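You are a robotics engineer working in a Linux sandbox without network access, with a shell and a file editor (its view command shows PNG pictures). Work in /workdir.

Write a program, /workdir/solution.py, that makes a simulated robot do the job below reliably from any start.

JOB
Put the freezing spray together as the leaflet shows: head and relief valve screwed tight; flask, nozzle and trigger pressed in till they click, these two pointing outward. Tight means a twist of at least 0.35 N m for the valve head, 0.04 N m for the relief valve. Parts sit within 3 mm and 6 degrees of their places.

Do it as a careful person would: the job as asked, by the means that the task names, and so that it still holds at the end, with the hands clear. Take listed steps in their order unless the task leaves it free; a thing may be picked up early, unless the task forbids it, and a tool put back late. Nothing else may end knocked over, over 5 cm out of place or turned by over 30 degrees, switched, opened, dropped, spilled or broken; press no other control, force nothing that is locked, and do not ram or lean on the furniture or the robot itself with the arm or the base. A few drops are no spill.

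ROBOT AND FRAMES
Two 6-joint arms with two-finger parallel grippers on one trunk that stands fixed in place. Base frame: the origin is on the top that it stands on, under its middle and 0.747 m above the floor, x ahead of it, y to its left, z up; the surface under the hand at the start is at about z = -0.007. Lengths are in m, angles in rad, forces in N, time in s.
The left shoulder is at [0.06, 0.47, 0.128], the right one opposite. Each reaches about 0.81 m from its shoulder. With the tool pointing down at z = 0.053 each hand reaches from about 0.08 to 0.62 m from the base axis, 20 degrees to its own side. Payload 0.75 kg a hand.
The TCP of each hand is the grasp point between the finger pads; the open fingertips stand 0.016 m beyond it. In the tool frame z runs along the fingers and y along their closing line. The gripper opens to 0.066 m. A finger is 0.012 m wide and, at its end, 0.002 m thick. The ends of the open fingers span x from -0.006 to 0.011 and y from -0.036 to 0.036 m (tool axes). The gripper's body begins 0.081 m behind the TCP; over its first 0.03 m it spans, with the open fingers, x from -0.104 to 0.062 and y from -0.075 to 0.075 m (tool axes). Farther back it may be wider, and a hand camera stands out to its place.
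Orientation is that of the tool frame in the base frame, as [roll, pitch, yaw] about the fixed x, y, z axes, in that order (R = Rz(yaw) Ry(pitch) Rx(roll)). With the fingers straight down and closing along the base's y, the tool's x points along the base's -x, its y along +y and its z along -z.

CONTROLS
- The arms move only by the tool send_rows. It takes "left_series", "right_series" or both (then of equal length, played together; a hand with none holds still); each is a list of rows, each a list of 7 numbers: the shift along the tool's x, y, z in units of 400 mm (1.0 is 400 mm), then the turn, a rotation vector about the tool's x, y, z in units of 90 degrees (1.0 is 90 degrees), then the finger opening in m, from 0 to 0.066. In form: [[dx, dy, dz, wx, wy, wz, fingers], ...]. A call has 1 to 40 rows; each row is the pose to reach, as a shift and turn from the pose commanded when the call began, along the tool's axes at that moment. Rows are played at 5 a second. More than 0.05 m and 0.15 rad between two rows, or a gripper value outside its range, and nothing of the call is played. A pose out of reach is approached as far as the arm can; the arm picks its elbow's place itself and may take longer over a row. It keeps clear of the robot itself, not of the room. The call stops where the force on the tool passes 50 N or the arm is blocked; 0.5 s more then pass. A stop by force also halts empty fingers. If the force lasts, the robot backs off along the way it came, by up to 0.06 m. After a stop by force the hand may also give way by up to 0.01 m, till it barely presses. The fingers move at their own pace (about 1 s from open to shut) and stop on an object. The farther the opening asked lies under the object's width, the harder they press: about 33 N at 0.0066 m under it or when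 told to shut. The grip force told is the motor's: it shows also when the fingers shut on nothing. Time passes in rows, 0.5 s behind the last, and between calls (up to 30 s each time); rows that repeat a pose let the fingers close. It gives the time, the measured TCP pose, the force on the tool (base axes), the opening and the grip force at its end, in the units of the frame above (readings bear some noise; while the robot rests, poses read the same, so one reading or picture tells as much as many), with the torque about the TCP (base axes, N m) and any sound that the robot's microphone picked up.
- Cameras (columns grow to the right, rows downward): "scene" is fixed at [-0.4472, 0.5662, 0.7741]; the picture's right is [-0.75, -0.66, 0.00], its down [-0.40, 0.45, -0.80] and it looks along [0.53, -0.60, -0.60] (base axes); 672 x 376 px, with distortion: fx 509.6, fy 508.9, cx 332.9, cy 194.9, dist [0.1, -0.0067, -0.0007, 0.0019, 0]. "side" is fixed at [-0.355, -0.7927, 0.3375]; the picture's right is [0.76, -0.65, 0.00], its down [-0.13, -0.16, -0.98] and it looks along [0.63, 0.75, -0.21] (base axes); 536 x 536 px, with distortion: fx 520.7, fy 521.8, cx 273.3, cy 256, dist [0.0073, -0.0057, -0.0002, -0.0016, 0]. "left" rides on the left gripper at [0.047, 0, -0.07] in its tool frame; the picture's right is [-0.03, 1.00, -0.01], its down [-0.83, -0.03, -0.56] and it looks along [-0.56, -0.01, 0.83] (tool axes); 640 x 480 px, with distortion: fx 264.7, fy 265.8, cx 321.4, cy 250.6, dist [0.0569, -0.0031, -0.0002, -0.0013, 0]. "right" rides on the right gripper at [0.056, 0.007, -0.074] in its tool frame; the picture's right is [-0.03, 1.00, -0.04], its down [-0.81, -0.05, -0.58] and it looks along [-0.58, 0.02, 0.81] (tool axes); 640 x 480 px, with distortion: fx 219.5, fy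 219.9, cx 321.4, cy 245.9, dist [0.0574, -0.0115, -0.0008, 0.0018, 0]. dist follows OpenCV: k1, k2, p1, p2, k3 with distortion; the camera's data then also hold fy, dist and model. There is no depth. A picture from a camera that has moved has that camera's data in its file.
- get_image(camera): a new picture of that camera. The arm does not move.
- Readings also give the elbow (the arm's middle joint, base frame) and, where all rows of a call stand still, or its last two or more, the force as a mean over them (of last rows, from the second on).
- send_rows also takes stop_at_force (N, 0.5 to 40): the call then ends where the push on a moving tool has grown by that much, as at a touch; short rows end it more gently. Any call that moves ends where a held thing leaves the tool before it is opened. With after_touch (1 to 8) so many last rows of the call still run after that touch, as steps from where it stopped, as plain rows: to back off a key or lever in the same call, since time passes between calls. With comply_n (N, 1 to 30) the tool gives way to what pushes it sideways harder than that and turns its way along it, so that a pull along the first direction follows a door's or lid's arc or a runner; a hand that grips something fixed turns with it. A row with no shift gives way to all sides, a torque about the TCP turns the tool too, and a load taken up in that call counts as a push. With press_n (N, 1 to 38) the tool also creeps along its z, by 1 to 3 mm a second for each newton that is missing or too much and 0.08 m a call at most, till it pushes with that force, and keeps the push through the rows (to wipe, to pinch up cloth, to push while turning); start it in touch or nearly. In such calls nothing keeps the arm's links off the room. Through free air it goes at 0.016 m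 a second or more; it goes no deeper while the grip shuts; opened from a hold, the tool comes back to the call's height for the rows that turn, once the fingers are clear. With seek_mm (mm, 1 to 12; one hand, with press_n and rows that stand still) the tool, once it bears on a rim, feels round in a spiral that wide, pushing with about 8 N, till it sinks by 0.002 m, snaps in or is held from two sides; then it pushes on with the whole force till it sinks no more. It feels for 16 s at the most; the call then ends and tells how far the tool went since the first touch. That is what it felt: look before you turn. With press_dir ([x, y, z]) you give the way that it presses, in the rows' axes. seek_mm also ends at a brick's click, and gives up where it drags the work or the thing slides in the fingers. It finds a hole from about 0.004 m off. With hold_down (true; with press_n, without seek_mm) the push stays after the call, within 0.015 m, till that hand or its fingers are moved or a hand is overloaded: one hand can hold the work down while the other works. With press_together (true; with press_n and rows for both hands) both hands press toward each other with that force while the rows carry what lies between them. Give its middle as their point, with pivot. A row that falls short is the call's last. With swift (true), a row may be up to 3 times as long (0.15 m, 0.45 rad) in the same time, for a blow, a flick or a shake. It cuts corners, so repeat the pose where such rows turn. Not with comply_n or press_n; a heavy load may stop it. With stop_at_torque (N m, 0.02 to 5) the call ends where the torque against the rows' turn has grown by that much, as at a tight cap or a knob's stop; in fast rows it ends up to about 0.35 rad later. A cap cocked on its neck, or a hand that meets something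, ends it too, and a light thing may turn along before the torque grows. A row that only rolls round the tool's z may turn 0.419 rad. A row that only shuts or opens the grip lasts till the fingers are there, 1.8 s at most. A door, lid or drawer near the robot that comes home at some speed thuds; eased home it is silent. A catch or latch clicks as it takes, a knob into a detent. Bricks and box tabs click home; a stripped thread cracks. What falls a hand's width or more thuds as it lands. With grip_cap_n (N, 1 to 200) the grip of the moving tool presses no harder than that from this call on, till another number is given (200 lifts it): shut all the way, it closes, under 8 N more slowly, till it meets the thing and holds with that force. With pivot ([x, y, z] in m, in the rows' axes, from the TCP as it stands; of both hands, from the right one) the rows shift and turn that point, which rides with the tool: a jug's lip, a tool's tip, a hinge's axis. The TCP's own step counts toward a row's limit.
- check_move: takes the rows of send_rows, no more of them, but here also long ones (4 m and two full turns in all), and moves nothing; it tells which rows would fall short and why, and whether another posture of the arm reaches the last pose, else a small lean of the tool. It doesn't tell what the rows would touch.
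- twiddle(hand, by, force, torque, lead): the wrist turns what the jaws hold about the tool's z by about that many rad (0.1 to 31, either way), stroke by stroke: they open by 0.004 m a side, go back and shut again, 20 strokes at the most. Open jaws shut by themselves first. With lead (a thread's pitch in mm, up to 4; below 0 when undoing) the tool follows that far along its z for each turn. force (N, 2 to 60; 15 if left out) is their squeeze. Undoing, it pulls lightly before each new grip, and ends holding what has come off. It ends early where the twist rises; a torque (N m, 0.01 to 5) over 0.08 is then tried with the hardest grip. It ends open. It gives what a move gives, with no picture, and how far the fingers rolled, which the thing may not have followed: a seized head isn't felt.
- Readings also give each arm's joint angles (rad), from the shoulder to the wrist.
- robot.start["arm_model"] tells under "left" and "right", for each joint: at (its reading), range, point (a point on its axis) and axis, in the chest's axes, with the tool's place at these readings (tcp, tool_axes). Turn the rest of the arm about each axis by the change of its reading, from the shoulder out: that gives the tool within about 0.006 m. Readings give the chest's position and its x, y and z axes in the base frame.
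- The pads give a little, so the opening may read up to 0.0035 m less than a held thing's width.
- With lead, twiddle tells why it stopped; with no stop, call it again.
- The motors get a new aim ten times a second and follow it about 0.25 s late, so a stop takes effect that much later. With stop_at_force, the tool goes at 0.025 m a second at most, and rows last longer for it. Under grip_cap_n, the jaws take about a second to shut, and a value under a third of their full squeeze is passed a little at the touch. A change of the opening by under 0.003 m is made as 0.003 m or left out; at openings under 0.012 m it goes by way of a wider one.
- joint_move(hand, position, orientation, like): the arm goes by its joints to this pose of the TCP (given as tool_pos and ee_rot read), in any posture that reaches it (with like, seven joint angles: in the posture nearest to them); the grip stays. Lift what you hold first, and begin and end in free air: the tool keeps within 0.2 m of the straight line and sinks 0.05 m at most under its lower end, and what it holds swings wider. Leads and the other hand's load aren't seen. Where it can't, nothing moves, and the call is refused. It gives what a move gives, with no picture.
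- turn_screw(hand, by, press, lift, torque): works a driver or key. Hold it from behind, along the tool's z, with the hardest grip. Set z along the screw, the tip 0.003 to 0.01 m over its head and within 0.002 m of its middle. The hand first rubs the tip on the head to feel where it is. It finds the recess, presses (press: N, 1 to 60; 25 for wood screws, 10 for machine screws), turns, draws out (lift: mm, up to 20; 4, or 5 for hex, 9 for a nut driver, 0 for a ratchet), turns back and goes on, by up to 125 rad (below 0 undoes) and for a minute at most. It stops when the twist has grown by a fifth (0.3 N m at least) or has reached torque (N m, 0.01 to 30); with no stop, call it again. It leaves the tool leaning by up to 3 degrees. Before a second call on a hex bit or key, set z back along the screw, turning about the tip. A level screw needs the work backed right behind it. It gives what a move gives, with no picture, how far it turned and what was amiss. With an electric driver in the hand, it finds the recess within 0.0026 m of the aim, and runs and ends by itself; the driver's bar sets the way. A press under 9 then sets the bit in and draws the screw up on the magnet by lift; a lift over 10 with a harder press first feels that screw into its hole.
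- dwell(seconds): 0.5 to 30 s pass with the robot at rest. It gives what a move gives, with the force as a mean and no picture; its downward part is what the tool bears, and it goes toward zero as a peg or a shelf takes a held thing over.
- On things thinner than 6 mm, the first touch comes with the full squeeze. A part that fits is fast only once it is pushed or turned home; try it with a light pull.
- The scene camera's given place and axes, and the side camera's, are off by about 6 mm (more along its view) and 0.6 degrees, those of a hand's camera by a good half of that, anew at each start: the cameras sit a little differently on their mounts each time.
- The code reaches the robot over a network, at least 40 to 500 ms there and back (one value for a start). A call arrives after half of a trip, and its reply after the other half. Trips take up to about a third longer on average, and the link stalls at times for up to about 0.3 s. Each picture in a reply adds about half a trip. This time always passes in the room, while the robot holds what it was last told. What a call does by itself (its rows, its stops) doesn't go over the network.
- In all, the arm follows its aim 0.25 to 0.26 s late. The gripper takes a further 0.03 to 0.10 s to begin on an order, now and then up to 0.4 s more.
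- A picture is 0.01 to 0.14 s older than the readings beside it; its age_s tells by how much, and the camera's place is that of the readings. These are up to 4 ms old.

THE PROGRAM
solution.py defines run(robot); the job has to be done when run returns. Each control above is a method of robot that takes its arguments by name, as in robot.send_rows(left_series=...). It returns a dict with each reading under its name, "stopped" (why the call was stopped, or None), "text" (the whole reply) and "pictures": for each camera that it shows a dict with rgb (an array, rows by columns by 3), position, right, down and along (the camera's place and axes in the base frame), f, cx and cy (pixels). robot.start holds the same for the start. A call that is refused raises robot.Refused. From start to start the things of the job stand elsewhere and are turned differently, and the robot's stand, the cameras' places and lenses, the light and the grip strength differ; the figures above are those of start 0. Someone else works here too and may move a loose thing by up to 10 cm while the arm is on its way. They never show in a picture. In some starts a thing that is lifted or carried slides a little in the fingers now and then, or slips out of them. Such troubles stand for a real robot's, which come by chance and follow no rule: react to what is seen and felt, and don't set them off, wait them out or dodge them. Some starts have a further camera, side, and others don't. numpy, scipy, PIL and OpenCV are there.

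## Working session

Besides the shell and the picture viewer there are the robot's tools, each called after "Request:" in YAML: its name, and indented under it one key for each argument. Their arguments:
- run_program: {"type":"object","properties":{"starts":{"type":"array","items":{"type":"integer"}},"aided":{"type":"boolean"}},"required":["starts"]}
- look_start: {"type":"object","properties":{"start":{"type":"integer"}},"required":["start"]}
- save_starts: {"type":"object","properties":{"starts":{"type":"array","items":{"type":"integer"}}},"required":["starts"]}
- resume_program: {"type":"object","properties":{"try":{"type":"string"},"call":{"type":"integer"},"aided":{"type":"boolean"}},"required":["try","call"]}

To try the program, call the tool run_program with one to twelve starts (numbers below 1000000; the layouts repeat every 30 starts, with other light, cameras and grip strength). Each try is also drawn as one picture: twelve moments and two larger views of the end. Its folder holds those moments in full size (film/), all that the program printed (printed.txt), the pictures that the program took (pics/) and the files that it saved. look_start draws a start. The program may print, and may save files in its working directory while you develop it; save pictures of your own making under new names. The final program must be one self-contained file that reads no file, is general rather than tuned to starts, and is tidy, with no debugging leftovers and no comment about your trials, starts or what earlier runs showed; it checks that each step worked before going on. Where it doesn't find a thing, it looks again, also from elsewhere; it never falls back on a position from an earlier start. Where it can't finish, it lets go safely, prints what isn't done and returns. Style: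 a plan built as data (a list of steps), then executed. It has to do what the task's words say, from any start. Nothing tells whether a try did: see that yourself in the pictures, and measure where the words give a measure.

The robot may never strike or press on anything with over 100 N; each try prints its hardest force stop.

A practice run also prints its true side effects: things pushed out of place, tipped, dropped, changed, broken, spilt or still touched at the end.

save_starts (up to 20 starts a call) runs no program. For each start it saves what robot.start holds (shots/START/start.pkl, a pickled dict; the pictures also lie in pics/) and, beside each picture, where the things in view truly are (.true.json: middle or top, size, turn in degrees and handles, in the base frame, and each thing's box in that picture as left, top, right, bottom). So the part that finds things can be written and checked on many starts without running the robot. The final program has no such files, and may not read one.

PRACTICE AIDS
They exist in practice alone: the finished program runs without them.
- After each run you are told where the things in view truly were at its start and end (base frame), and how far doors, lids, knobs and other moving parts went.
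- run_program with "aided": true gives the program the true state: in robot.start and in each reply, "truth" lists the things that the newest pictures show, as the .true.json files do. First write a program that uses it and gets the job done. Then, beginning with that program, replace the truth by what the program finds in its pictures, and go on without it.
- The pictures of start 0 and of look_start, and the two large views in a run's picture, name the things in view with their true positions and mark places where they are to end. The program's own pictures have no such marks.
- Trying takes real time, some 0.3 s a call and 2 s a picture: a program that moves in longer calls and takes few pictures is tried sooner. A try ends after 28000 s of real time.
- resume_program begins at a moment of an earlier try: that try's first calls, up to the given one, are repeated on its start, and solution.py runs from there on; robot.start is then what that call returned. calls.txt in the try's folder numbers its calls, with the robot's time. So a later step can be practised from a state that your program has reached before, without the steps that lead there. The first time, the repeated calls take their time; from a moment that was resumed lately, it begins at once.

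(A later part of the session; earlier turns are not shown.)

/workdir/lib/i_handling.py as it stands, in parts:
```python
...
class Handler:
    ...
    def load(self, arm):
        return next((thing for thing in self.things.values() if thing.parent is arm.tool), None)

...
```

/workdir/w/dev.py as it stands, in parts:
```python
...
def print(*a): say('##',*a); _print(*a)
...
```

View /workdir/w/a.png

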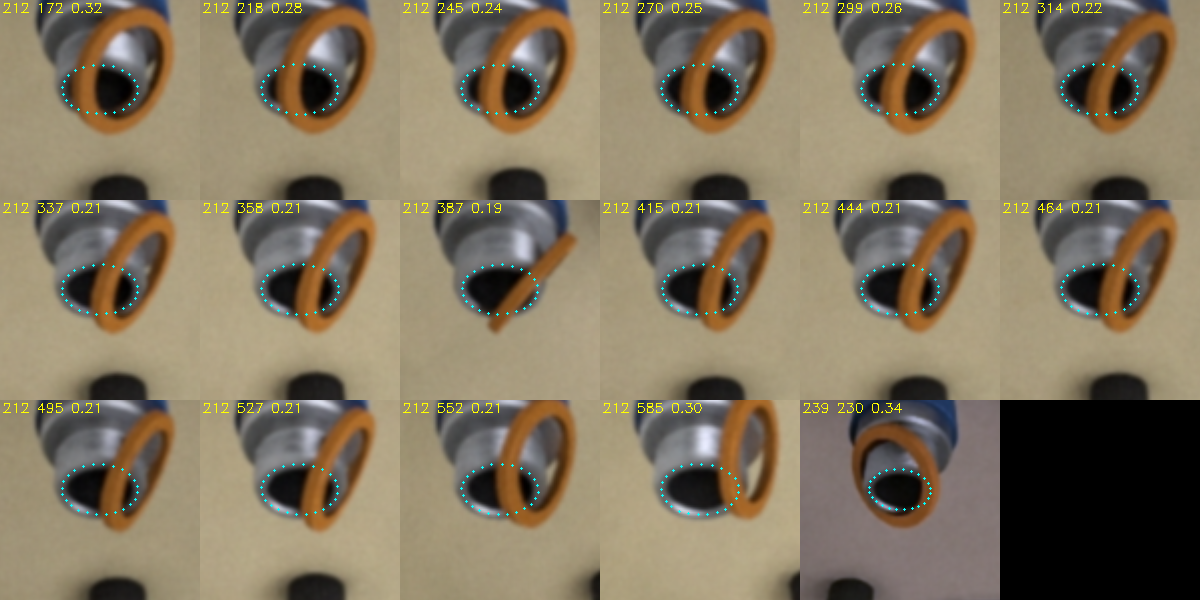

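```bash
cd /workdir && for s in 212 239; do awk '/^== 7 lay_ring/{c=1} c{print} /^seen ring/{exit}' runs/093_start$s/log.txt | grep -v "fit .* \(foot\|sleeve\|stand\|tube\|valve\|nozzle\|trigger\|head\|flask\)" | sed -E 's/ F \[.*\] op/ op/; s/ +/ /g' | awk '/in hand/{c=1} c' | cut -c1-170; echo; done
```

```text
in hand ring swing -99 [ 1.5 -0.3 4.4] [-43.7 0.7] op -3.6
 155 t234.8 {right: 4} [ 172.1 -137.1 58.2] op33.9 g0.2
 156 t238.4 {right: 15} [137.7 -82.6 151. ] op33.9 g0.3
 fit 157r ring sup0.77 seen0.77 len273 m2.1 [ 0.7 0. -0.4 0.1 -0.2 0.1]
 fit 157r ring sup0.80 seen0.76 len257 m1.0 [ 0.7 0. -0.6 0.1 0.1 0.1]
 fit 157r ring sup0.79 seen0.80 len261 m0.9 [ 0.8 0.1 -0.5 -0.1 0.1 0.1]
 fit 157r ring sup0.78 seen0.85 len245 m0.9 [ 0.5 0.1 -0.6 -0.2 0.6 0. ]
 fit 157r ring sup0.71 seen0.97 len263 m1.0 [-0.2 -0.2 -0.5 -0.5 0.7 0.1]
 fit 157r ring sup0.80 seen0.76 len257 m1.0 [ 0.7 0. -0.6 0.1 0.1 0.1]
 fit 157r ring sup0.80 seen0.76 len257 m1.0 [ 0.7 0. -0.6 0.1 0.1 0.1]
 158 t241.9 {right: 7} [129.8 -22.7 156.3] op33.9 g0.1
 fit 159r ring sup0.78 seen0.76 len256 m0.8 [ 0.3 -0.1 -0.1 0.1 0.2 0.1]
 160 t243.8 {right: 3} [129.6 -20.7 149.3] op33.9 g0.3
 fit 161r ring sup0.81 seen0.76 len256 m0.8 [ 0.2 -0.1 -0.1 -0. 0.2 0.1]
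 162 t245.7 {right: 3} [130. -21.1 144.6] op33.9 g0.1
 163 t246.8 {right: 2} [130. -22.2 142.3] op33.9 g0.5
 164 t247.8 {right: 2} [130. -22.1 142.3] op33.9 g0.1
 165 t248.9 {right: 2} [129.9 -21.7 143.2] op33.9 g0.0
 166 t250.0 {right: 2} [130.1 -21.5 143.4] op33.9 g0.3
 167 t251.7 {right: 4} [130.2 -21.2 143.8] op46.8 g0.1
 168 t253.4 {right: 5} [128.9 -20.2 127. ] op46.8 g0.1
 169 t255.2 {right: 4} [128.2 -20. 125.7] op65.7 g0.1
 170 t256.9 {right: 5} [127.9 -20.1 150.1] op65.7 g0.0
 171 t261.2 {right: 18} [ 120.4 -101.8 174.7] op65.7 g0.0
 fit 172r ring sup0.91 seen0.90 len273 m6.5 [ -7.8 -1. 12.7 9.3 -44.5 -0.1]
seen ring[-0.4 7.5 12.1]t45 / ring[ 7.6 -5.2 26.6]y133t0 

in hand ring swing -86 [ 3.9 -0.6 3.1] [-44.7 -0.6] op -5.5
 202 t281.6 {right: 4} [ 90.9 -129.7 55.4] op32.9 g0.2
 203 t289.0 {right: 34} [158.8 -70.6 158.6] op32.9 g0.1
 fit 204r ring sup0.82 seen0.81 len190 m1.1 [-0.8 -0. -0.2 0.5 0.2 0.1]
 fit 204r ring sup0.86 seen0.74 len200 m2.8 [ 1. -0. -1.3 0. -3. -0.1]
 fit 204r ring sup0.88 seen0.77 len193 m2.8 [ 0.8 -0. -1.3 0.2 -3. 0. ]
 fit 204r ring sup0.93 seen0.81 len188 m3.0 [ 0.7 -0.1 -1.3 0.3 -3.2 0. ]
 fit 204r ring sup0.94 seen0.84 len180 m3.0 [ 0.5 -0.1 -1.3 0.3 -3.3 -0.1]
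 fit 204r ring sup0.94 seen0.84 len180 m3.0 [ 0.5 -0.1 -1.3 0.3 -3.3 -0.1]
 fit 204r ring sup0.94 seen0.84 len180 m3.0 [ 0.5 -0.1 -1.3 0.3 -3.3 -0.1]
true
## Setback (lay the seal ring round the neck): the right arm does not reach
== None recover call 204 real 527 k 0.984
 205 t292.0 {right: 6} [158.9 -71.9 164.2] op32.9 g0.1
== 7 lay_ring call 205 real 531 k 0.984
 206 t296.7 {right: 26} [148.8 -70.6 160. ] op32.9 g0.2 right hand out of reach, approached as far as the arm can: row 17 (row 17: the arm can't take that pose from this 
 207 t297.5 joint_mover {} [148.1 -70.6 159.8] op32.9 g0.1
 fit 208r ring sup0.67 seen0.84 len179 m0.8 [-0. 0.3 -0.1 -0.1 -0.2 -0. ]
 fit 208r ring sup0.75 seen0.75 len202 m2.2 [ 0.1 0.3 0.8 2.6 -1. 0.2]
 fit 208r ring sup0.78 seen0.78 len195 m2.1 [ 0.1 0.4 0.8 2.4 -0.8 0.1]
 fit 208r ring sup0.79 seen0.81 len189 m2.0 [ 0. 0.3 0.8 2.2 -0.7 -0.1]
 fit 208r ring sup0.80 seen0.86 len184 m1.8 [-0.2 -0.3 0.8 2. -0.5 -0.1]
 fit 208r ring sup0.80 seen0.86 len184 m1.8 [-0.2 -0.3 0.8 2. -0.5 -0.1]
 fit 208r ring sup0.86 seen0.74 len197 m1.0 [ 0.7 2.3 0.7 2.9 -1.7 0.5]
 fit 208r ring sup0.82 seen0.77 len192 m0.9 [ 0.7 2.2 0.7 2.7 -1.4 0.4]
 fit 208r ring sup0.80 seen0.81 len188 m0.7 [ 0.4 1.5 0.8 2.4 -1.2 0.3]
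 fit 208r ring sup0.81 seen0.87 len185 m0.5 [-0.3 -0.6 0.9 2. -0.7 -0. ]
 fit 208r ring sup0.86 seen0.74 len197 m1.0 [ 0.7 2.3 0.7 2.9 -1.7 0.5]
 fit 208r ring sup0.86 seen0.74 len197 m1.0 [ 0.7 2.3 0.7 2.9 -1.7 0.5]
 209 t300.9 {right: 10} [148.2 -70.5 159.9] op32.9 g0.1 right hand out of reach, approached as far as the arm can: row 1 (row 1: the arm can't take that pose from this po
 210 t301.8 joint_mover {} [147.9 -70.4 159.8] op32.9 g0.2
 fit 211r ring sup0.84 seen0.74 len197 m0.6 [ 0.3 0.6 -0. -0. -0.4 0.2]
 212 t303.3 {right: 10} [148.2 -70.4 160. ] op32.9 g0.4 right hand out of reach, approached as far as the arm can: row 1 (row 1: the arm can't take that pose from this po
 213 t304.1 joint_mover {} [147.6 -70.3 159.9] op32.9 g0.4
true
## Setback (lay the seal ring round the neck): a move was refused: row 1 steps farther than a row can; nothing moved
== None recover call 213 real 553 k 0.984
 214 t306.1 {right: 6} [148. -71.5 170.8] op32.9 g0.5
== 7 lay_ring call 214 real 555 k 0.984
 215 t311.0 {right: 18} [155.4 -70.1 154. ] op32.9 g0.1
 fit 216r ring sup0.89 seen0.75 len200 m0.5 [ 0.7 0. 0.1 -0. -0.1 0. ]
 217 t312.8 {right: 3} [156. -70.1 154.5] op32.9 g0.6
 218 t314.6 {right: 6} [155.6 -10.5 156.5] op32.9 g0.1
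 fit 219r ring sup0.91 seen0.75 len201 m0.5 [ 0.9 -0.1 0.1 0.2 -0.1 0. ]
 220 t316.4 {right: 3} [156.1 -9.1 149.4] op32.9 g0.4
 221 t317.4 {right: 2} [151.6 -18.1 151.6] op32.9 g0.1
 fit 222r ring sup0.90 seen0.75 len201 m0.5 [ 0.9 -0.1 0.1 0.1 -0.1 0. ]
 223 t318.9 {right: 2} [151.5 -17.7 147.5] op32.9 g0.4
 224 t319.9 {right: 2} [150.9 -18. 146.8] op32.9 g0.3
 225 t321.5 {right: 4} [150.1 -18.4 146.5] op48.0 g0.0
 226 t323.1 {right: 5} [156. -7.4 127.2] op48.4 g1.2
 227 t325.1 {right: 4} [156.1 -7.2 127.1] op66.0 g0.1
 228 t326.8 {right: 5} [156.3 -7.5 153.2] op66.0 g0.0
 229 t331.4 {right: 20} [ 124.1 -103.1 167.4] op66.0 g0.1
 fit 230r ring sup0.99 seen0.64 len175 m4.7 [ 2.6 -0.4 11.3 25.4 30.2 0. ]
seen ring[-0.3 -2.5 11.3]t39 / ring[ 4.1 2.9 24.1]y88t0 
```

```bash
cd /workdir && for d in runs/078* runs/081* runs/085* runs/092* runs/093*; do a=$(grep -m1 "in hand ring" $d/log.txt | sed -E 's/in hand ring swing//; s/ +/ /g'); b=$(grep -m1 "^seen ring" $d/log.txt | sed -E 's/.*\/ ring//; s/ +/ /g;s/y.*//'); echo "${d: -3} $a -> $b"; done; awk '/^== 7 lay_ring/{c=1} c{print} /^in hand ring/{exit}' runs/093_start212/log.txt | grep -v "fit .* \(foot\|sleeve\|stand\|tube\|valve\|nozzle\|trigger\|head\|flask\)" | sed -E 's/ F \[.*\] op/ op/; s/ +/ /g' | cut -c1-150 | uniq -w 14; cat w/pv.py
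```

```text
130  -151 [0.4 0.2 0.5] [ 3.2 -0.2] op -4.4 -> [ 0.1 -1. -1.4]
131  -79 [-4.4 -0.2 0. ] [15.6 -0.4] op -5.2 -> [-0.7 -1.9 21.6]
132  -64 [ 4.4 -1.3 1.2] [-45.6 -1.2] op -5.1 -> [-0. -1.4 -0.9]
133  -120 [-0.3 -0. 0.5] [2.2 0.8] op -3.9 -> [ 1. -1. -1.9]
134  -112 [1.1 0.1 2.7] [-8.2 0.4] op -3.7 -> [-0.4 2.2 -0.9]
135  -107 [ 0.1 -0.1 1. ] [3.1 0.6] op -4.9 -> [-0.3 2.2 -0.9]
138  -89 [-6.5 0.3 0.8] [46.7 -8.5] op -4.0 -> [ 0. 0. 19.6]
141  122 [0.5 0.2 0.1] [21.1 -0.5] op -2.6 -> [ 2.2 -0.2 -1.4]
157  83 [ 0.6 -0.2 0.4] [18.5 -0.4] op -3.5 -> [ -46.3 59.8 -106.4]
160  -152 [-0.9 -0. 2.4] [6. 0.7] op -3.6 -> [ 0.2 -1. -1.4]
161  -79 [-3.7 -0.2 -0.2] [16.3 -0.5] op -4.2 -> [ 0. -2.2 21.6]
164  -112 [-0.6 0. 2.2] [2.8 1.3] op -6.0 -> [ 2. -1.1 -0.9]
166  -96 [-1. -0. 2.3] [6.2 0.1] op -3.6 -> [ 0.2 -2. -1.4]
171  122 [ 2. 0.1 -1.8] [12.9 2.5] op -3.3 -> [-0.1 -2.2 -1.4]
173  -91 [-2. 0.1 2. ] [ 9.1 -3.8] op -3.2 -> [-1.5 1.6 -0.9]
176  -111 [-1.2 0.1 2.4] [ 7.8 -0.8] op -3.0 -> [ 2. -1. -0.9]
187  -81 [-2.1 -0.3 3.7] [5.4 3.4] op -3.6 -> [ 0.6 -1.3 -0.4]
191  -80 [-5.6 -0.3 1.3] [22.8 -0.2] op -3.3 -> [-0.4 -0.9 21.6]
196  -96 [-1. -0.1 0.7] [4.6 0.7] op -2.8 -> [ 2. 0.2 -1.4]
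197  -90 [-1.3 0.2 3. ] [ 7. -2.5] op -4.2 -> [ 2. -0.2 -0.4]
201  122 [ 0.4 0.3 -1. ] [17.5 0.5] op -4.3 -> [ 1.9 1.2 -1.4]
202  -120 [0.2 0.3 2.6] [ 6.8 -1.2] op -3.7 -> [-1.5 1.7 -0.9]
205  -93 [-1.2 0.2 1.5] [ 2.7 -1.5] op -3.7 -> [ 2. -1. -0.9]
207  -101 [-1.5 0.2 2.6] [ 7.5 -3.8] op -3.8 -> [-0.7 0.7 -0.4]
212  -> 
213  -45 [-1.2 -0.3 1.4] [ 4.3 -0.3] op -0.1 -> [-2.2 0.4 -0.9]
214  -95 [-0.5 -0.2 2.4] [5.1 0.2] op -3.6 -> [ 0.3 1.4 -0.9]
216  -78 [-2.6 0.3 3.8] [21.7 -0.4] op -3.8 -> [ 0. 2. 21.6]
219  -86 [-1. -0.1 3. ] [ 5.3 -0.3] op -3.5 -> [-0.2 2. -0.9]
229  -76 [-1.3 -0.3 3.1] [ 0.6 -1.3] op -3.3 -> [-1.5 1.7 -0.4]
234  -76 [-2.9 -0.3 3.5] [22.2 1.4] op -4.0 -> [ 1.6 1.6 -0.4]
238  84 [ 0.1 0.2 -1.2] [-9.2 -1.4] op -3.7 -> [ 8.5 1.1 24.1]
239  -86 [ 3.1 -0.8 4.7] [-44.1 -0.6] op -5.5 -> [ 4.8 -7.2 26.1]
212  -99 [ 1.5 -0.3 4.4] [-43.7 0.7] op -3.6 -> [ 7.6 -5.2 26.6]
239  -86 [ 3.9 -0.6 3.1] [-44.7 -0.6] op -5.5 -> [ 4.1 2.9 24.1]
240  -99 [-1.6 -0.4 -2. ] [14. 1.9] op -3.5 -> [1. 0.3 0.1]
241  -98 [-1.7 -0.3 -2.7] [19.2 0.9] op -4.2 -> [ 1.3 -0.6 -1.4]
245  94 [ 0.5 0.1 -0.3] [21.6 0.7] op -5.3 -> [ 1.1 -1.9 -0.9]
247  -89 [ 3.2 -0.2 3.3] [-45.2 -0. ] op -2.8 -> [ 1.8 0.8 21.6]
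248  -90 [-3.7 0.1 3. ] [ 2.4 -1. ] op -3.4 -> [ 0. -1.4 -0.4]
251  -80 [-5.3 -0. -0.6] [37.1 -1. ] op -6.1 -> [-0.4 2.2 -0.4]
256  -95 [-0. -0.2 1. ] [2.5 1.3] op -3.7 -> [ 1. 0.1 -1.4]
260  -88 [-0.8 -0.1 2.1] [ 5.9 -1.2] op -5.5 -> [-0.9 -1.1 -1.4]
== 7 lay_ring call 138 real 454 k 0.963
 139 t211.4 {left: 14} [178.7 386.8 224.6] op66.0 g0.1
 140 t215.8 {right: 18} [ 173.4 -134.8 99.4] op66.0 g0.1
 141 t216.7 joint_mover {} [ 173.5 -134.8 99.4] op66.0 g0.1
 fit 142r ring sup0.95 seen0.81 len347 m0.5 [-0.8 -0.4 0.6 -0. 0.1 0. ]
 143 t219.4 {right: 5} [ 173.5 -134.2 58.3] op54.9 g0.0
 fit 144r ring sup0.95 seen1.00 len514 m1.0 [-0.5 0.1 0.8 0.1 0.1 0. ]
 145 t221.0 {right: 3} [ 174.1 -133. 52. ] op54.9 g0.0
 146 t222.1 {right: 2} [ 174.1 -134.4 52.2] op54.9 g0.0
 147 t223.8 {right: 5} [ 174.1 -134.7 28.5] op54.9 g0.1
 fit 148r ring sup0.90 seen0.80 len496 m0.8 [-0.3 -0.1 -0.2 0.1 0.2 0. ]
 149 t225.2 {right: 2} [ 173.4 -135.4 25. ] op54.9 g0.1
 150 t227.2 {right: 4} [ 172.9 -135.3 25. ] op37.8 g0.2
 fit 151r ring sup0.35 seen0.79 len493 m3.4 [-0.6 1.8 0.3 -1. -5.8 0. ]
 152 t230.3 {right: 6} [ 172.5 -136.3 48.1] op37.8 g0.1
 153 t231.8 {right: 4} [ 172.4 -136.4 48.1] op33.9 g0.2
 fit 154r ring sup0.04 seen0.88 len529 m0.4 [-0.2 0. 0.3 -0. 0.1 0. ]
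in hand ring swing -99 [ 1.5 -0.3 4.4] [-43.7 0.7] op -3.6
# pv.py run cols crop(1/0) n...   pictures by log index
exec(open('/workdir/w/ld.py').read())
L,_,_=load('/workdir/runs/'+sys.argv[1]); cols=int(sys.argv[2]); crop=float(sys.argv[3]); tl=[]
for n in sys.argv[4:]:
    if ':' in n: r,n=n.split(':'); L=load('/workdir/runs/'+r)[0]
    im=cv2.imread(list(L[int(n)]['pictures'].values())[-1]['file'])[::-1,::-1]; w,h=int(320*crop),int(240*crop); cy=min(280,480-h)
    im=cv2.resize((255*(im[cy-h:cy+h,320-w:320+w]/255)**.75).astype(np.uint8),(400,300),interpolation=cv2.INTER_AREA if crop>.75 else cv2.INTER_CUBIC); cv2.putText(im,n,(5,18),0,.55,(0,255,255),1); tl.append(im)
sheet(tl,cols)
```

```bash
cd /workdir && python - <<'EOF'
import pickle,numpy as np
L=pickle.load(open('runs/093_start239/log.pkl','rb'))
for n in(203,206,209,212,215,218,220,221,224,226): print(n,L[n]['right_joint angles'])
print(L[206]['text'][-500:]); print([j['range'] for j in L[0]['arm_model']['right']['joints']] if 'joints' in L[0]['arm_model']['right'] else L[0]['arm_model']['right'])
EOF
grep -n "def solve" -A22 lib/a_geometry.py; grep -n "def joints_for" -A16 lib/e_belief.py
```

```text
203 [1.002, 0.461, 0.0, 1.405, 0.742, 1.794, -2.187]
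206 [1.344, -0.223, 0.0, 2.332, 0.152, 0.108, -0.192]
209 [1.354, -0.222, 0.0, 2.332, -0.03, 0.105, 0.01]
212 [1.365, -0.222, 0.0, 2.334, -0.232, 0.105, 0.236]
215 [0.983, 0.353, 0.0, 1.58, 0.794, 1.597, -2.114]
218 [1.051, 0.52, 0.0, 1.299, 0.819, 1.632, -1.988]
220 [1.051, 0.529, 0.0, 1.307, 0.82, 1.616, -2.002]
221 [1.051, 0.531, 0.0, 1.309, 0.82, 1.669, -2.002]
224 [1.052, 0.539, 0.0, 1.309, 0.815, 1.669, -2.007]
226 [1.049, 0.552, 0.0, 1.349, 0.829, 1.567, -2.053]
0.33, 0.17, -0.01]
right_opening: 0.0329
right_gripper_force: 0.2
right_joint angles: [1.344, -0.223, 0.0, 2.332, 0.152, 0.108, -0.192]
right_elbow: [0.0582, -0.4779, 0.4342]
right hand out of reach, approached as far as the arm can: row 17 (row 17: the arm can't take that pose from this posture; short by 0.007 m and 0.087 rad)
right joints allow a turn about the tool's z of: [3.316, -2.967]
chest position: [-0.0001, -0.0001, 0.128]
chest axes: [[1.0, 0.0, 0.0], [0.0, 1.0, 0.0], [0.0, 0.0, 1.0]]
{'at': [0.64542, -0.12881, 0.0, 1.48894, -0.00105, 1.79507, 0.64438], 'range': [[-3.05433, 3.05433], [-1.81514, 1.22173], [0.0, 0.0], [0.03491, 3.10669], [-3.05433, 3.05433], [-1.8326, 2.19911], [-3.05433, 3.05433]], 'point': [[0.06, -0.47, -0.048], [0.06, -0.47, 0.0], [0.06, -0.47, 0.0], [0.0764, -0.4577, 0.3052], [0.2326, -0.34, 0.347], [0.3107, -0.2812, 0.368], [0.3097, -0.2821, 0.2632]], 'axis': [[0.0, 0.0, 1.0], [-0.6015, 0.7989, 0.0], [0.0, 0.0, 0.0], [-0.6015, 0.7989, 0.0], [0.7812, 0.5882, 0.2092], [-0.6013, 0.799, -0.001], [-0.0102, -0.0089, -0.9999]], 'slides': [False, False, False, False, False, False, False], 'tcp': [0.3088, -0.283, 0.1682], 'tool_axes': [[-1.0, 0.0001, 0.0094], [0.0, 1.0, -0.0089], [-0.0094, -0.0089, -0.9999]]}
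162:    def joints_for(self, goal):
163-        """The joint readings at which the hand truly is at the goal; None if out of reach."""
164-        goal = nudged(inverse(self.parent.pose) @ goal, -self.belief.mean[self.slots])
165-        ahead = bearing(goal[:3, 3] - 0.2 * goal[:3, 2])
166-        sense, tilt = self.linkage.axes[0, 2], np.arctan2(norm(goal[:2, 2]), -goal[2, 2])
167-        turn = pointing(ahead, tilt).T @ goal[:3, :3]
168-        roll = np.arctan2(turn[1, 0] - turn[0, 1], turn[0, 0] + turn[1, 1])
169-        guess = np.array([sense * ahead, 0, 1.6 + 0.7 * tilt, 0, 1.5 - 1.7 * tilt, sense * roll])
170-        joints = self.linkage.solve(shifted(goal, self.shoulder) @ inverse(self.rounding), guess)
171-        if joints is None:
172-            return None
173-        errors = self.error_model(self.linkage.forward(joints)[1])
174-        return joints - errors @ self.belief.mean[self.errors]
175-
176-    def body(self, pose=None, opening=None):
177-        opening = self.opening if opening is None else opening
178-        return Body(gripper_shape(round(opening / MM, 1)), self.pose if pose is None else pose)
```

```bash
cd /workdir && awk '/^== 17 mount nozzle/{c=1} c' runs/093_start251/log.txt | grep -v "fit .* \(foot\|sleeve\|stand\|tube\|valve\|trigger\|head\|flask\)" | sed -E 's/ F \[.*, (\S+)\] T .*\] op/ F\1 op/; s/ +/ /g; s/ t[0-9.]+ / /' | grep -v "{right: 2}" | cut -c1-130 | uniq -w 12 | head -120
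```

```text
== 17 mount nozzle call 828 real 3939 k 0.955
 829 {right: 10} [ 85.3 -295.9 141.6] F2.4 op66.0 g0.1
 830 joint_mover {} [ 85.9 -295.9 141.7] F2.7 op66.0 g0.0
 fit 831r nozzle sup0.71 seen0.91 len374 m1.4 [-1. -1.3 0.1 0.3 0.3 -0.3]
 832 {right: 5} [ 82.1 -299.1 98.3] F7.1 op20.5 g0.2
 fit 833r nozzle sup0.63 seen0.91 len476 m0.5 [-0.1 0. 0.2 0.2 0.2 -0.1]
 834 {right: 3} [ 82.2 -298.9 90.8] F7.8 op20.5 g0.1
 837 {right: 5} [ 81.8 -299.7 69.2] F8.7 op20.5 g0.0
 fit 838r nozzle sup0.68 seen0.89 len567 m1.2 [-0.9 -0.8 0.2 0.2 0.1 -0.1]
 842 {right: 4} [ 80.9 -298.3 66.2] F0.3 op7.5 g33.2
 fit 843r nozzle sup0.78 seen0.72 len516 m0.8 [ 0.2 -0.3 0.2 0.4 0.1 -0.9]
 844 {right: 6} [ 82. -299.4 89.2] F-10.7 op7.5 g33.0
 fit 845r nozzle sup0.76 seen0.74 len522 m0.7 [-0.2 -0. -0.2 -0.3 0.5 0. ]
in hand nozzle swing -35 [ 0.3 -0. -0.9] [ 1.6 -0.7] op 2.3
 846 {right: 27} [173.3 -42.2 211.2] F-7.6 op7.5 g32.8
 fit 847r nozzle sup0.74 seen0.72 len514 m0.7 [-0.1 -0.1 0.3 -0.1 0.2 0.2]
 848 {right: 12} [132.5 6.9 226.1] F-9.1 op7.5 g33.3
 fit 849r nozzle sup0.73 seen0.73 len517 m1.2 [ 0.4 0.1 0.4 0.2 -0.7 -0. ]
 850 {right: 4} [132.8 7.7 201.8] F7.0 op7.9 g32.9
 fit 851r nozzle sup0.78 seen0.72 len513 m1.0 [-0.2 -0.2 0.5 -0.3 0.4 0.2]
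sink left -2.6 False
 859 {right: 3} [133.6 6.7 181. ] F8.7 op7.7 g33.5
 860 {right: 3} [133.7 6.7 180.9] F-1.7 op7.7 g32.4
 861 {right: 4} [133.8 6.7 180.9] F-0.9 op20.7 g0.0
 862 {right: 5} [134.8 5.8 212.9] F-9.6 op20.7 g0.0
 863 {right: 28} [134.9 8.1 213.7] F-10.2 op20.7 g0.0
 fit 864r nozzle sup0.12 seen0.83 len450 m1.6 [ 1. -0.5 -2.8 0.5 0.4 -3.6]
yaw -0.2 nozzle[ 81. -109.7 -150.5]y-93t90
true nozzle[ 81. -109.7 -150.5]y-93t90
## Setback (press the nozzle on, pointing outward): the nozzle is not where it was
== None recover call 864 real 4055 k 0.955
 865 {left: 3} [115.3 -3.5 69.8] F0.6 op48.5 g27.6
 866 {right: 4, grip_cap_n: 200} [135.2 8.1 213.7] F5.4 op20.7 g0.0
 867 {right: 6} [136.1 8.6 224.4] F-10.8 op20.7 g0.1
 868 {right: 4} [136.4 8.9 225.3] F-8.7 op66.0 g0.1
search nozzle 1 False [16.1 0. 36.5] -0 <nozzle [0.26, -0.089, 0.004] y-71.0 z[-0.004, 0.012]>
== 17 mount nozzle call 869 real 4071 k 0.955
 870 {right: 22} [ 173.1 -382.2 220.6] F4.3 op66.0 g0.0
 872 {right: 6} [ 176.2 -280.8 220.7] F-6.1 op66.0 g0.0
 874 {right: 6} [ 173.9 -180.4 222.6] F-5.1 op66.0 g0.0
 876 {right: 6} [176.2 -79.9 223.3] F-8.2 op66.0 g0.0
search nozzle 4 False [16.1 0. 36.5] -0 <nozzle [0.26, -0.089, 0.004] y-71.0 z[-0.004, 0.012]>
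 878 {right: 30} [ 253.9 -108.1 87.8] F-2.1 op66.0 g0.1
 879 joint_mover {} [ 253.9 -108. 87.9] F2.1 op66.0 g0.0
 fit 880r nozzle sup0.87 seen1.00 len373 m1.0 [ 1.1 0.2 -0.6 0.1 -2. -0.6]
 881 {right: 34} [ 250.3 -100.2 90.1] F-1.9 op66.0 g0.1
 882 joint_mover {} [ 250.3 -100.4 90.1] F-0.4 op66.0 g0.0
 fit 883r nozzle sup0.87 seen1.00 len379 m1.3 [-0.3 1.4 -0.7 0.1 1.6 0.3]
 884 {right: 34} [ 252.6 -105.8 87.1] F-0.3 op66.0 g0.2
 885 joint_mover {} [ 252.5 -105.7 87.1] F-0.7 op66.0 g0.1
 fit 886r nozzle sup0.86 seen1.00 len371 m0.7 [ 0.3 -0.8 -0.2 -0.1 -0.3 -0.2]
 887 {right: 31} [ 250.2 -100.2 48.2] F6.0 op16.8 g0.0
 fit 888r nozzle sup0.93 seen0.79 len345 m1.4 [0.3 0.6 0.8 0.4 0.6 0.1]
 889 {right: 3} [250.8 -98.6 42. ] F6.9 op16.8 g0.1
 892 {right: 5} [ 249.6 -100.6 23. ] F6.6 op16.8 g0.0
 fit 893r nozzle sup0.93 seen0.80 len361 m1.1 [-0.1 0.2 0.4 0.2 0.3 -0. ]
sink left 0.1 False
 899 {right: 4} [ 251.1 -100. 17.3] F-1.0 op3.8 g32.9
 fit 900r nozzle sup0.93 seen0.45 len210 m2.0 [ 1.9 -0.4 0.4 0.1 0.3 -0.4]
 901 {right: 6} [251. -99.5 40. ] F-1.5 op0.0 g26.1 stopped in row 6 (right hand): the held thing left the tool; the commanded pos
 902 joint_mover {} [250.8 -99.9 40. ] F0.4 op0.0 g25.7
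true nozzle[ 78.3 -110.2 -150.5]y-90t90
## Setback (press the nozzle on, pointing outward): stopped in row 6 (right hand): the held thing left the tool; the commanded pos
== None recover call 902 real 4313 k 0.955
 903 {left: 3} [115.3 -3.7 69.9] F3.0 op48.5 g28.1
 904 {right: 4, grip_cap_n: 200} [251.1 -99.8 40.1] F0.5 op12.0 g0.0
 905 {right: 10} [ 251.7 -101.3 173.7] F-9.0 op12.0 g0.0
 906 {right: 4} [ 251.7 -101.4 174. ] F2.3 op65.5 g0.0
search nozzle 1 False [-32.2 -31.2 22.3] 0 <nozzle [0.259, -0.09, 0.004] y-68.0 z[-0.004, 0.012]>
== 17 mount nozzle call 907 real 4327 k 0.955
 908 {right: 14} [ 174.5 -380. 219.9] F4.4 op65.5 g0.1
 910 {right: 6} [ 175.1 -280. 219.6] F-6.4 op65.5 g0.0
 912 {right: 6} [ 172.5 -182.2 221.6] F-5.1 op65.5 g0.1
 914 {right: 6} [173.8 -77.7 223.1] F-7.6 op65.5 g0.1
search nozzle 4 False [-32.2 -31.2 22.3] 0 <nozzle [0.259, -0.09, 0.004] y-68.0 z[-0.004, 0.012]>
 916 {right: 30} [ 253. -108. 86.7] F-0.2 op65.5 g0.1
 917 joint_mover {} [ 253. -107.8 86.6] F-3.2 op65.5 g0.0
 fit 918r nozzle sup0.88 seen1.00 len372 m0.9 [-0. -0.5 0.6 -0.1 -2.5 -0.3]
 919 {right: 5} [ 252.1 -107.7 45.4] F4.8 op17.2 g0.1
 fit 920r nozzle sup0.77 seen1.00 len501 m0.9 [0.3 0. 0.3 0. 0.4 0.1]
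 921 {right: 3} [ 252.7 -107.6 39.7] F7.0 op17.2 g0.0
 922 {right: 5} [ 253.4 -107.8 20. ] F6.8 op17.2 g0.1
 fit 923r nozzle sup0.86 seen1.00 len634 m1.3 [-0.2 -0.1 0.5 0.5 0.6 0.2]
sink left -0.1 False
 928 {right: 4} [ 253.3 -108.3 15.2] F0.7 op3.9 g33.6
 fit 929r nozzle sup0.85 seen0.75 len524 m1.2 [1.1 0.1 0. 0. 0.6 0. ]
 930 {right: 6} [ 253.9 -108.6 37.3] F-10.0 op3.9 g32.7
 fit 931r nozzle sup0.88 seen0.76 len525 m0.6 [-0.1 0. 0.1 0. -0. -0. ]
in hand nozzle swing -157 [35.3 8.4 7.5] [ -1.2 -57.2] op -1.3
 932 {right: 30} [179. -13.4 210.9] F-10.0 op3.9 g33.0
 fit 933r nozzle sup0.88 seen0.76 len524 m0.9 [ 0.1 -0.1 0.1 -0. 0.1 0.1]
 934 {right: 14} [ 194.2 -297.7 301.9] F5.3 op3.8 g32.8
 fit 935r nozzle sup0.84 seen0.75 len524 m1.1 [ 0.1 0.1 0.1 -0.4 -0.1 -0.1]
 936 joint_mover {} [ 219.4 -278.3 292.1] F6.8 op3.8 g32.6
 937 joint_mover {} [ 243.6 -258.6 287.1] F7.3 op3.8 g32.5
 938 joint_mover {} [ 264.7 -238.1 286.8] F7.1 op3.8 g32.9
 939 joint_mover {} [ 281.9 -216.5 289.4] F6.3 op3.8 g33.2
 940 joint_mover {} [ 294.2 -194.1 295.9] F6.9 op3.8 g33.1
 941 joint_mover {} [ 299.3 -170.5 304.1] F6.5 op3.8 g33.2
 942 joint_mover {} [ 298.4 -147.2 314. ] F6.7 op3.8 g33.1
 943 joint_mover {} [ 289.7 -124.3 323.4] F6.0 op3.8 g32.5
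 944 joint_mover {} [ 273.5 -102.9 331.9] F6.8 op3.8 g32.6
 945 joint_mover {} [250.7 -84.8 340. ] F4.7 op3.8 g33.3
 946 joint_mover {} [220. -70.1 344.2] F3.7 op3.8 g33.0
 947 joint_mover {} [184.4 -60.6 346.9] F6.0 op3.8 g32.8
 948 joint_mover {} [145.7 -58.1 346.2] F5.5 op3.8 g32.5
 949 joint_mover {} [103.8 -62.4 342.3] F5.2 op3.8 g33.4
 950 {right: 6} [ 98.6 -40.7 224.4] F7.5 op3.8 g33.3
 fit 951r nozzle sup0.67 seen0.75 len522 m1.4 [-0.2 -0.1 -0. -0.1 0.1 -0.1]
 952 {right: 6} [ 94.7 -20.7 219.6] F1.5 op3.8 g32.7
 fit 953r nozzle sup0.71 seen0.75 len517 m1.0 [-0.2 0.4 0.1 0.1 0. 0.2]
 954 {right: 4} [ 94.8 -20.3 197.5] F8.1 op3.8 g32.7
 fit 955r nozzle sup0.73 seen0.75 len517 m0.8 [-0.1 0.4 0.1 0.2 0.1 0.2]
sink left 1.1 False
 fit 964r nozzle sup0.73 seen0.75 len522 m2.0 [ 0.2 -0.7 0.1 0.4 0.4 -0.9]
 fit 966r nozzle sup0.72 seen0.74 len516 m1.5 [-0.1 -0.1 -0.2 0.2 0.2 -0.1]
 967 {right: 3} [ 94.4 -19.6 192.3] F-12.5 op3.8 g33.2
sink left 1.1 False
 fit 979r nozzle sup0.74 seen0.69 len472 m1.2 [ 0.1 -0.3 -0.1 0.4 0.2 -0.4]
 fit 981r nozzle sup0.74 seen0.70 len485 m1.8 [-0.1 -0.1 -0.2 0.3 0.3 -0.1]
```

```bash
cd /workdir && python w/pv.py 093_start251 4 0.7 831 838 843 851 955 964 981 1030; awk '/^  981 t|fit 981r/{c=1} c' runs/093_start251/log.txt | grep -v "fit .* \(foot\|sleeve\|stand\|tube\|valve\|trigger\|head\|flask\|nozzle\)" | sed -E 's/ F \[.*, (\S+)\] T .*\] op/ F\1 op/; s/ +/ /g; s/ t[0-9.]+ / /' | grep -v "{right: 2}\|joint_move" | cut -c1-130 | head -70
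```

```text
sink left 0.7 False
sink left 0.0 False
 1008 {right: 3} [ 97.5 -20.3 191.8] F-8.6 op3.8 g33.0
sink left 1.2 False
sink left 0.1 False
 1037 {right: 5} [ 97. -23. 219.5] F-13.0 op3.8 g32.6
 1038 {right: 6} [103.9 -63.6 342.2] F-5.8 op3.8 g33.2
true nozzle[ -87.6 -337. 120.5]y68t85
## Setback (press the nozzle on, pointing outward): the nozzle caught on its way in
== None recover call 1052 real 4752 k 0.954
 1053 {left: 3} [115.2 -3.7 69.8] F3.4 op48.4 g28.1
 1054 {right: 6} [ 195.1 -298.9 309.5] F-10.1 op3.8 g32.7
== 17 mount nozzle call 1054 real 4759 k 0.954
 1055 {right: 14} [177.6 -10.9 210.4] F-10.1 op3.8 g32.5
 1057 {right: 14} [ 192.7 -300. 302.3] F6.6 op3.8 g33.0
 1073 {right: 6} [ 99. -42.7 226.2] F7.5 op3.8 g32.8
 1075 {right: 6} [ 96.1 -22.5 219.6] F1.6 op3.8 g33.5
 1077 {right: 4} [ 94.1 -22.5 196.9] F6.7 op3.8 g33.1
sink left 0.7 False
 1094 {right: 3} [ 94. -23.4 190.8] F5.9 op3.8 g32.8
sink left -2.0 False
 1108 {right: 4} [ 94.6 -21.7 183.4] F-6.1 op16.9 g0.0
 1109 {right: 8} [100.2 -60.4 183.3] F-6.7 op16.9 g0.0
 1110 {right: 3} [100.5 -59.6 187.3] F-12.1 op16.9 g0.1
 1111 {right: 10} [102.1 -63. 345.2] F-9.1 op16.9 g0.1
stood nozzle[ 0.1 -2.6 5.5]y-179t7
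 1126 {right: 14} [144. 4.9 268.8] F-9.4 op66.0 g0.1
 1129 {right: 5} [141.8 3.3 228.6] F5.9 op20.9 g0.0
yaw -176.2 nozzle[ 0.1 -2.6 4.5]y-179t7
 1131 {right: 3} [142.7 2.9 220.8] F5.2 op20.9 g0.1
 1132 {right: 5} [142.4 2.8 200.9] F7.1 op20.9 g0.1
yaw -176.1 nozzle[ 0.1 -2.6 4.5]y-179t7
 1134 {right: 3} [142.6 2.3 197.4] F6.3 op20.9 g0.1
 1137 {right: 4} [141.9 1.8 194.8] F3.3 op4.7 g33.6
 1139 {right: 6} [141.7 1.6 218.8] F-8.6 op4.6 g33.1
in hand nozzle swing -67 [0.3 0.8 5. ] [ 0.8 -1. ] op -0.6
 1141 {right: 4} [141.7 1.2 232.1] F-8.3 op4.6 g32.4
 1142 {right: 33} [164.6 -44.6 214.9] F6.9 op4.4 g32.7
 1144 {right: 10} [131.8 6.8 233.2] F-11.3 op4.4 g33.0
 1146 {right: 4} [132.6 9.1 209.2] F7.8 op4.4 g33.3
sink left 9.2 False
 1164 {right: 3} [132.6 7.3 202.9] F6.7 op4.4 g33.0
sink left 8.7 False
 1180 {right: 3} [133. 8.1 204.8] F6.0 op4.3 g32.6
sink left 7.8 False
 1188 {right: 3} [129.9 4.7 203. ] F5.4 op4.3 g33.1
sink left 6.2 False
 1203 {right: 3} [129.2 7.7 200.2] F18.6 op4.3 g33.0
 1204 {right: 3} [128.7 7.5 200.2] F13.7 op4.3 g33.2
 1205 {right: 3} [128.1 6.7 199.1] F19.5 op4.3 g32.6
 1206 {right: 3} [127.7 6.6 198.2] F16.0 op4.2 g33.0
 1207 {right: 3} [127.4 6.1 196.4] F24.9 op4.2 g33.7
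 1208 {right: 3} [127.4 5.9 196.1] F32.2 op4.2 g32.5
 1209 {right: 3} [126.6 5.6 192.4] F19.7 op4.4 g33.2
 1210 {right: 3} [127.1 5.6 192. ] F1.1 op4.2 g32.8
 1211 {right: 4} [126.4 5.9 192.4] F-3.7 op20.2 g0.0
 1212 {right: 4} [125.4 6.9 213.5] F-9.0 op20.2 g0.0
 1213 {right: 27} [132.7 9.2 214.2] F-9.3 op20.2 g0.1
yaw -4.8 nozzle[-0.9 -0.4 5.5]y-5t5
 1215 {right: 4} [133.1 9.5 214.4] F5.0 op8.5 g0.1
sink left 5.5 False
yaw -4.4 nozzle[-0. -0.8 6.5]y-5t1
yaw -3.8 nozzle[-0.6 0.1 5.5]y-4t1
yaw -1.9 nozzle[-0.2 0.5 5.5]y-3t1
yaw -0.9 nozzle[-0.2 0. 5.5]y-2t1
 1238 {right: 3} [134.6 7.4 190.8] F7.0 op8.3 g0.0
 1239 {right: 3} [134.6 7.4 190.8] F12.6 op8.3 g0.1
 1240 {right: 3} [134.6 6.5 190.8] F2.0 op8.7 g1.0
 1241 {right: 3} [134.6 6.5 190.6] F15.5 op8.7 g0.9
 1242 {right: 3} [134.8 6.4 190.3] F16.2 op8.6 g1.0Traceback (most recent call last):
  File "/workdir/w/pv.py", line 6, in <module>
    im=cv2.imread(list(L[int(n)]['pictures'].values())[-1]['file'])[::-1,::-1]; w,h=int(320*crop),int(240*crop); cy=min(280,480-h)
                  ~~~~~~~~~~~~~~~~~~~~~~~~~~~~~~~~~~~~^^^^
IndexError: list index out of range
```

View /workdir/w/a.png

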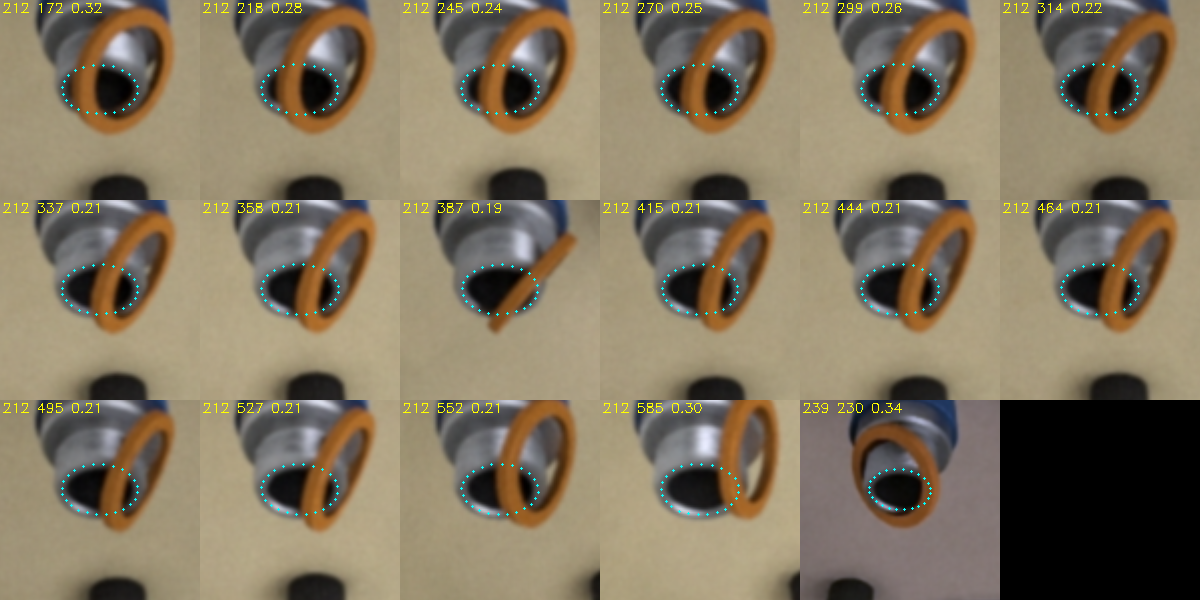

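```bash
cd /workdir && python w/pv.py 093_start251 4 0.7 831 838 843 851 955 964 1145 1147; grep -E "^  12(4[2-9]|5)" runs/093_start251/log.txt | sed -E 's/ F \[.*, (\S+)\] T .*\] op/ F\1 op/; s/ +/ /g' | cut -c1-100 | head -8; grep -n "nozzle" runs/093_start251/log.txt | awk -F: '$1<1500' | grep -v "fit [0-9]\{3\}" | cut -c1-160 | head; awk '/^== 17 mount nozzle/{c++} c==1' runs/093_start251/log.txt | grep "fit 83.r \(stand\|nozzle\)"; grep -B3 -A12 "in hand nozzle" runs/093_start251/log.txt | grep "^  85" | sed -E 's/ F \[.*, (\S+)\] T .*\] op/ F\1 op/; s/ +/ /g'
```

```text
 125 t185.4 {left: 2} [127. -15.1 180.8] F7.1 op51.3 g32.9
 1242 t1712.9 {right: 3} [134.8 6.4 190.3] F16.2 op8.6 g1.0
 1243 t1714.1 {right: 3} [134.8 6.2 188.4] F18.2 op8.7 g1.4
 1244 t1715.3 {right: 3} [134.9 6.2 186. ] F25.4 op8.8 g1.8 heard: snap
 1245 t1716.5 {right: 3} [134.5 4.4 186.2] F8.6 op8.8 g1.7
 1246 t1718.0 {right: 4} [133.1 4.1 189.5] F-7.6 op8.5 g1.0
 1247 t1719.6 {right: 5} [132.9 3.4 216.8] F-9.0 op8.5 g0.0
 1248 t1725.4 {right: 26} [108.2 -85.7 216.3] F4.0 op8.5 g0.1
22:search nozzle 8 True [  85.8 -299.3   23.6] -124 <nozzle [0.064, -0.321, 0.045] y55.0 t1 z[0.027, 0.063]>
196:== 5 secure nozzle call 151 real 450 k 0.955
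197:true nozzle[ 412.1 -366.9   -8.5]y115t1
209:search nozzle 1 False [  85.7 -298.4   23.7] -124 <nozzle [0.064, -0.321, 0.045] y55.0 t1 z[0.027, 0.063]>
210:search nozzle 1 False [  85.7 -298.4   23.7] -124 <nozzle [0.064, -0.321, 0.045] y55.0 t1 z[0.027, 0.063]>
1059:search nozzle 1 False [  85.7 -298.6   23.8] -124 <nozzle [0.064, -0.321, 0.045] y55.0 t1 z[0.027, 0.063]>
1060:search nozzle 1 False [  85.7 -298.6   23.8] -124 <nozzle [0.064, -0.321, 0.045] y55.0 t1 z[0.027, 0.063]>
1061:search nozzle 1 False [  85.7 -298.6   23.8] -124 <nozzle [0.064, -0.321, 0.045] y55.0 t1 z[0.027, 0.063]>
1331:== 17 mount nozzle call 828 real 3939 k 0.955
1353:in hand nozzle swing -35 [ 0.3 -0.  -0.9] [ 1.6 -0.7] op 2.3
    fit 831r stand sup0.90 seen0.76 len964 m1.3 [-0.1 -1.1  0.3 -0.   0.2 -0.3]
    fit 831r nozzle sup0.71 seen0.91 len374 m1.4 [-1.  -1.3  0.1  0.3  0.3 -0.3]
    fit 833r nozzle sup0.63 seen0.91 len476 m0.5 [-0.1  0.   0.2  0.2  0.2 -0.1]
    fit 838r nozzle sup0.68 seen0.89 len567 m1.2 [-0.9 -0.8  0.2  0.2  0.1 -0.1]
 850 t1167.6 {right: 4} [132.8 7.7 201.8] F7.0 op7.9 g32.9
```

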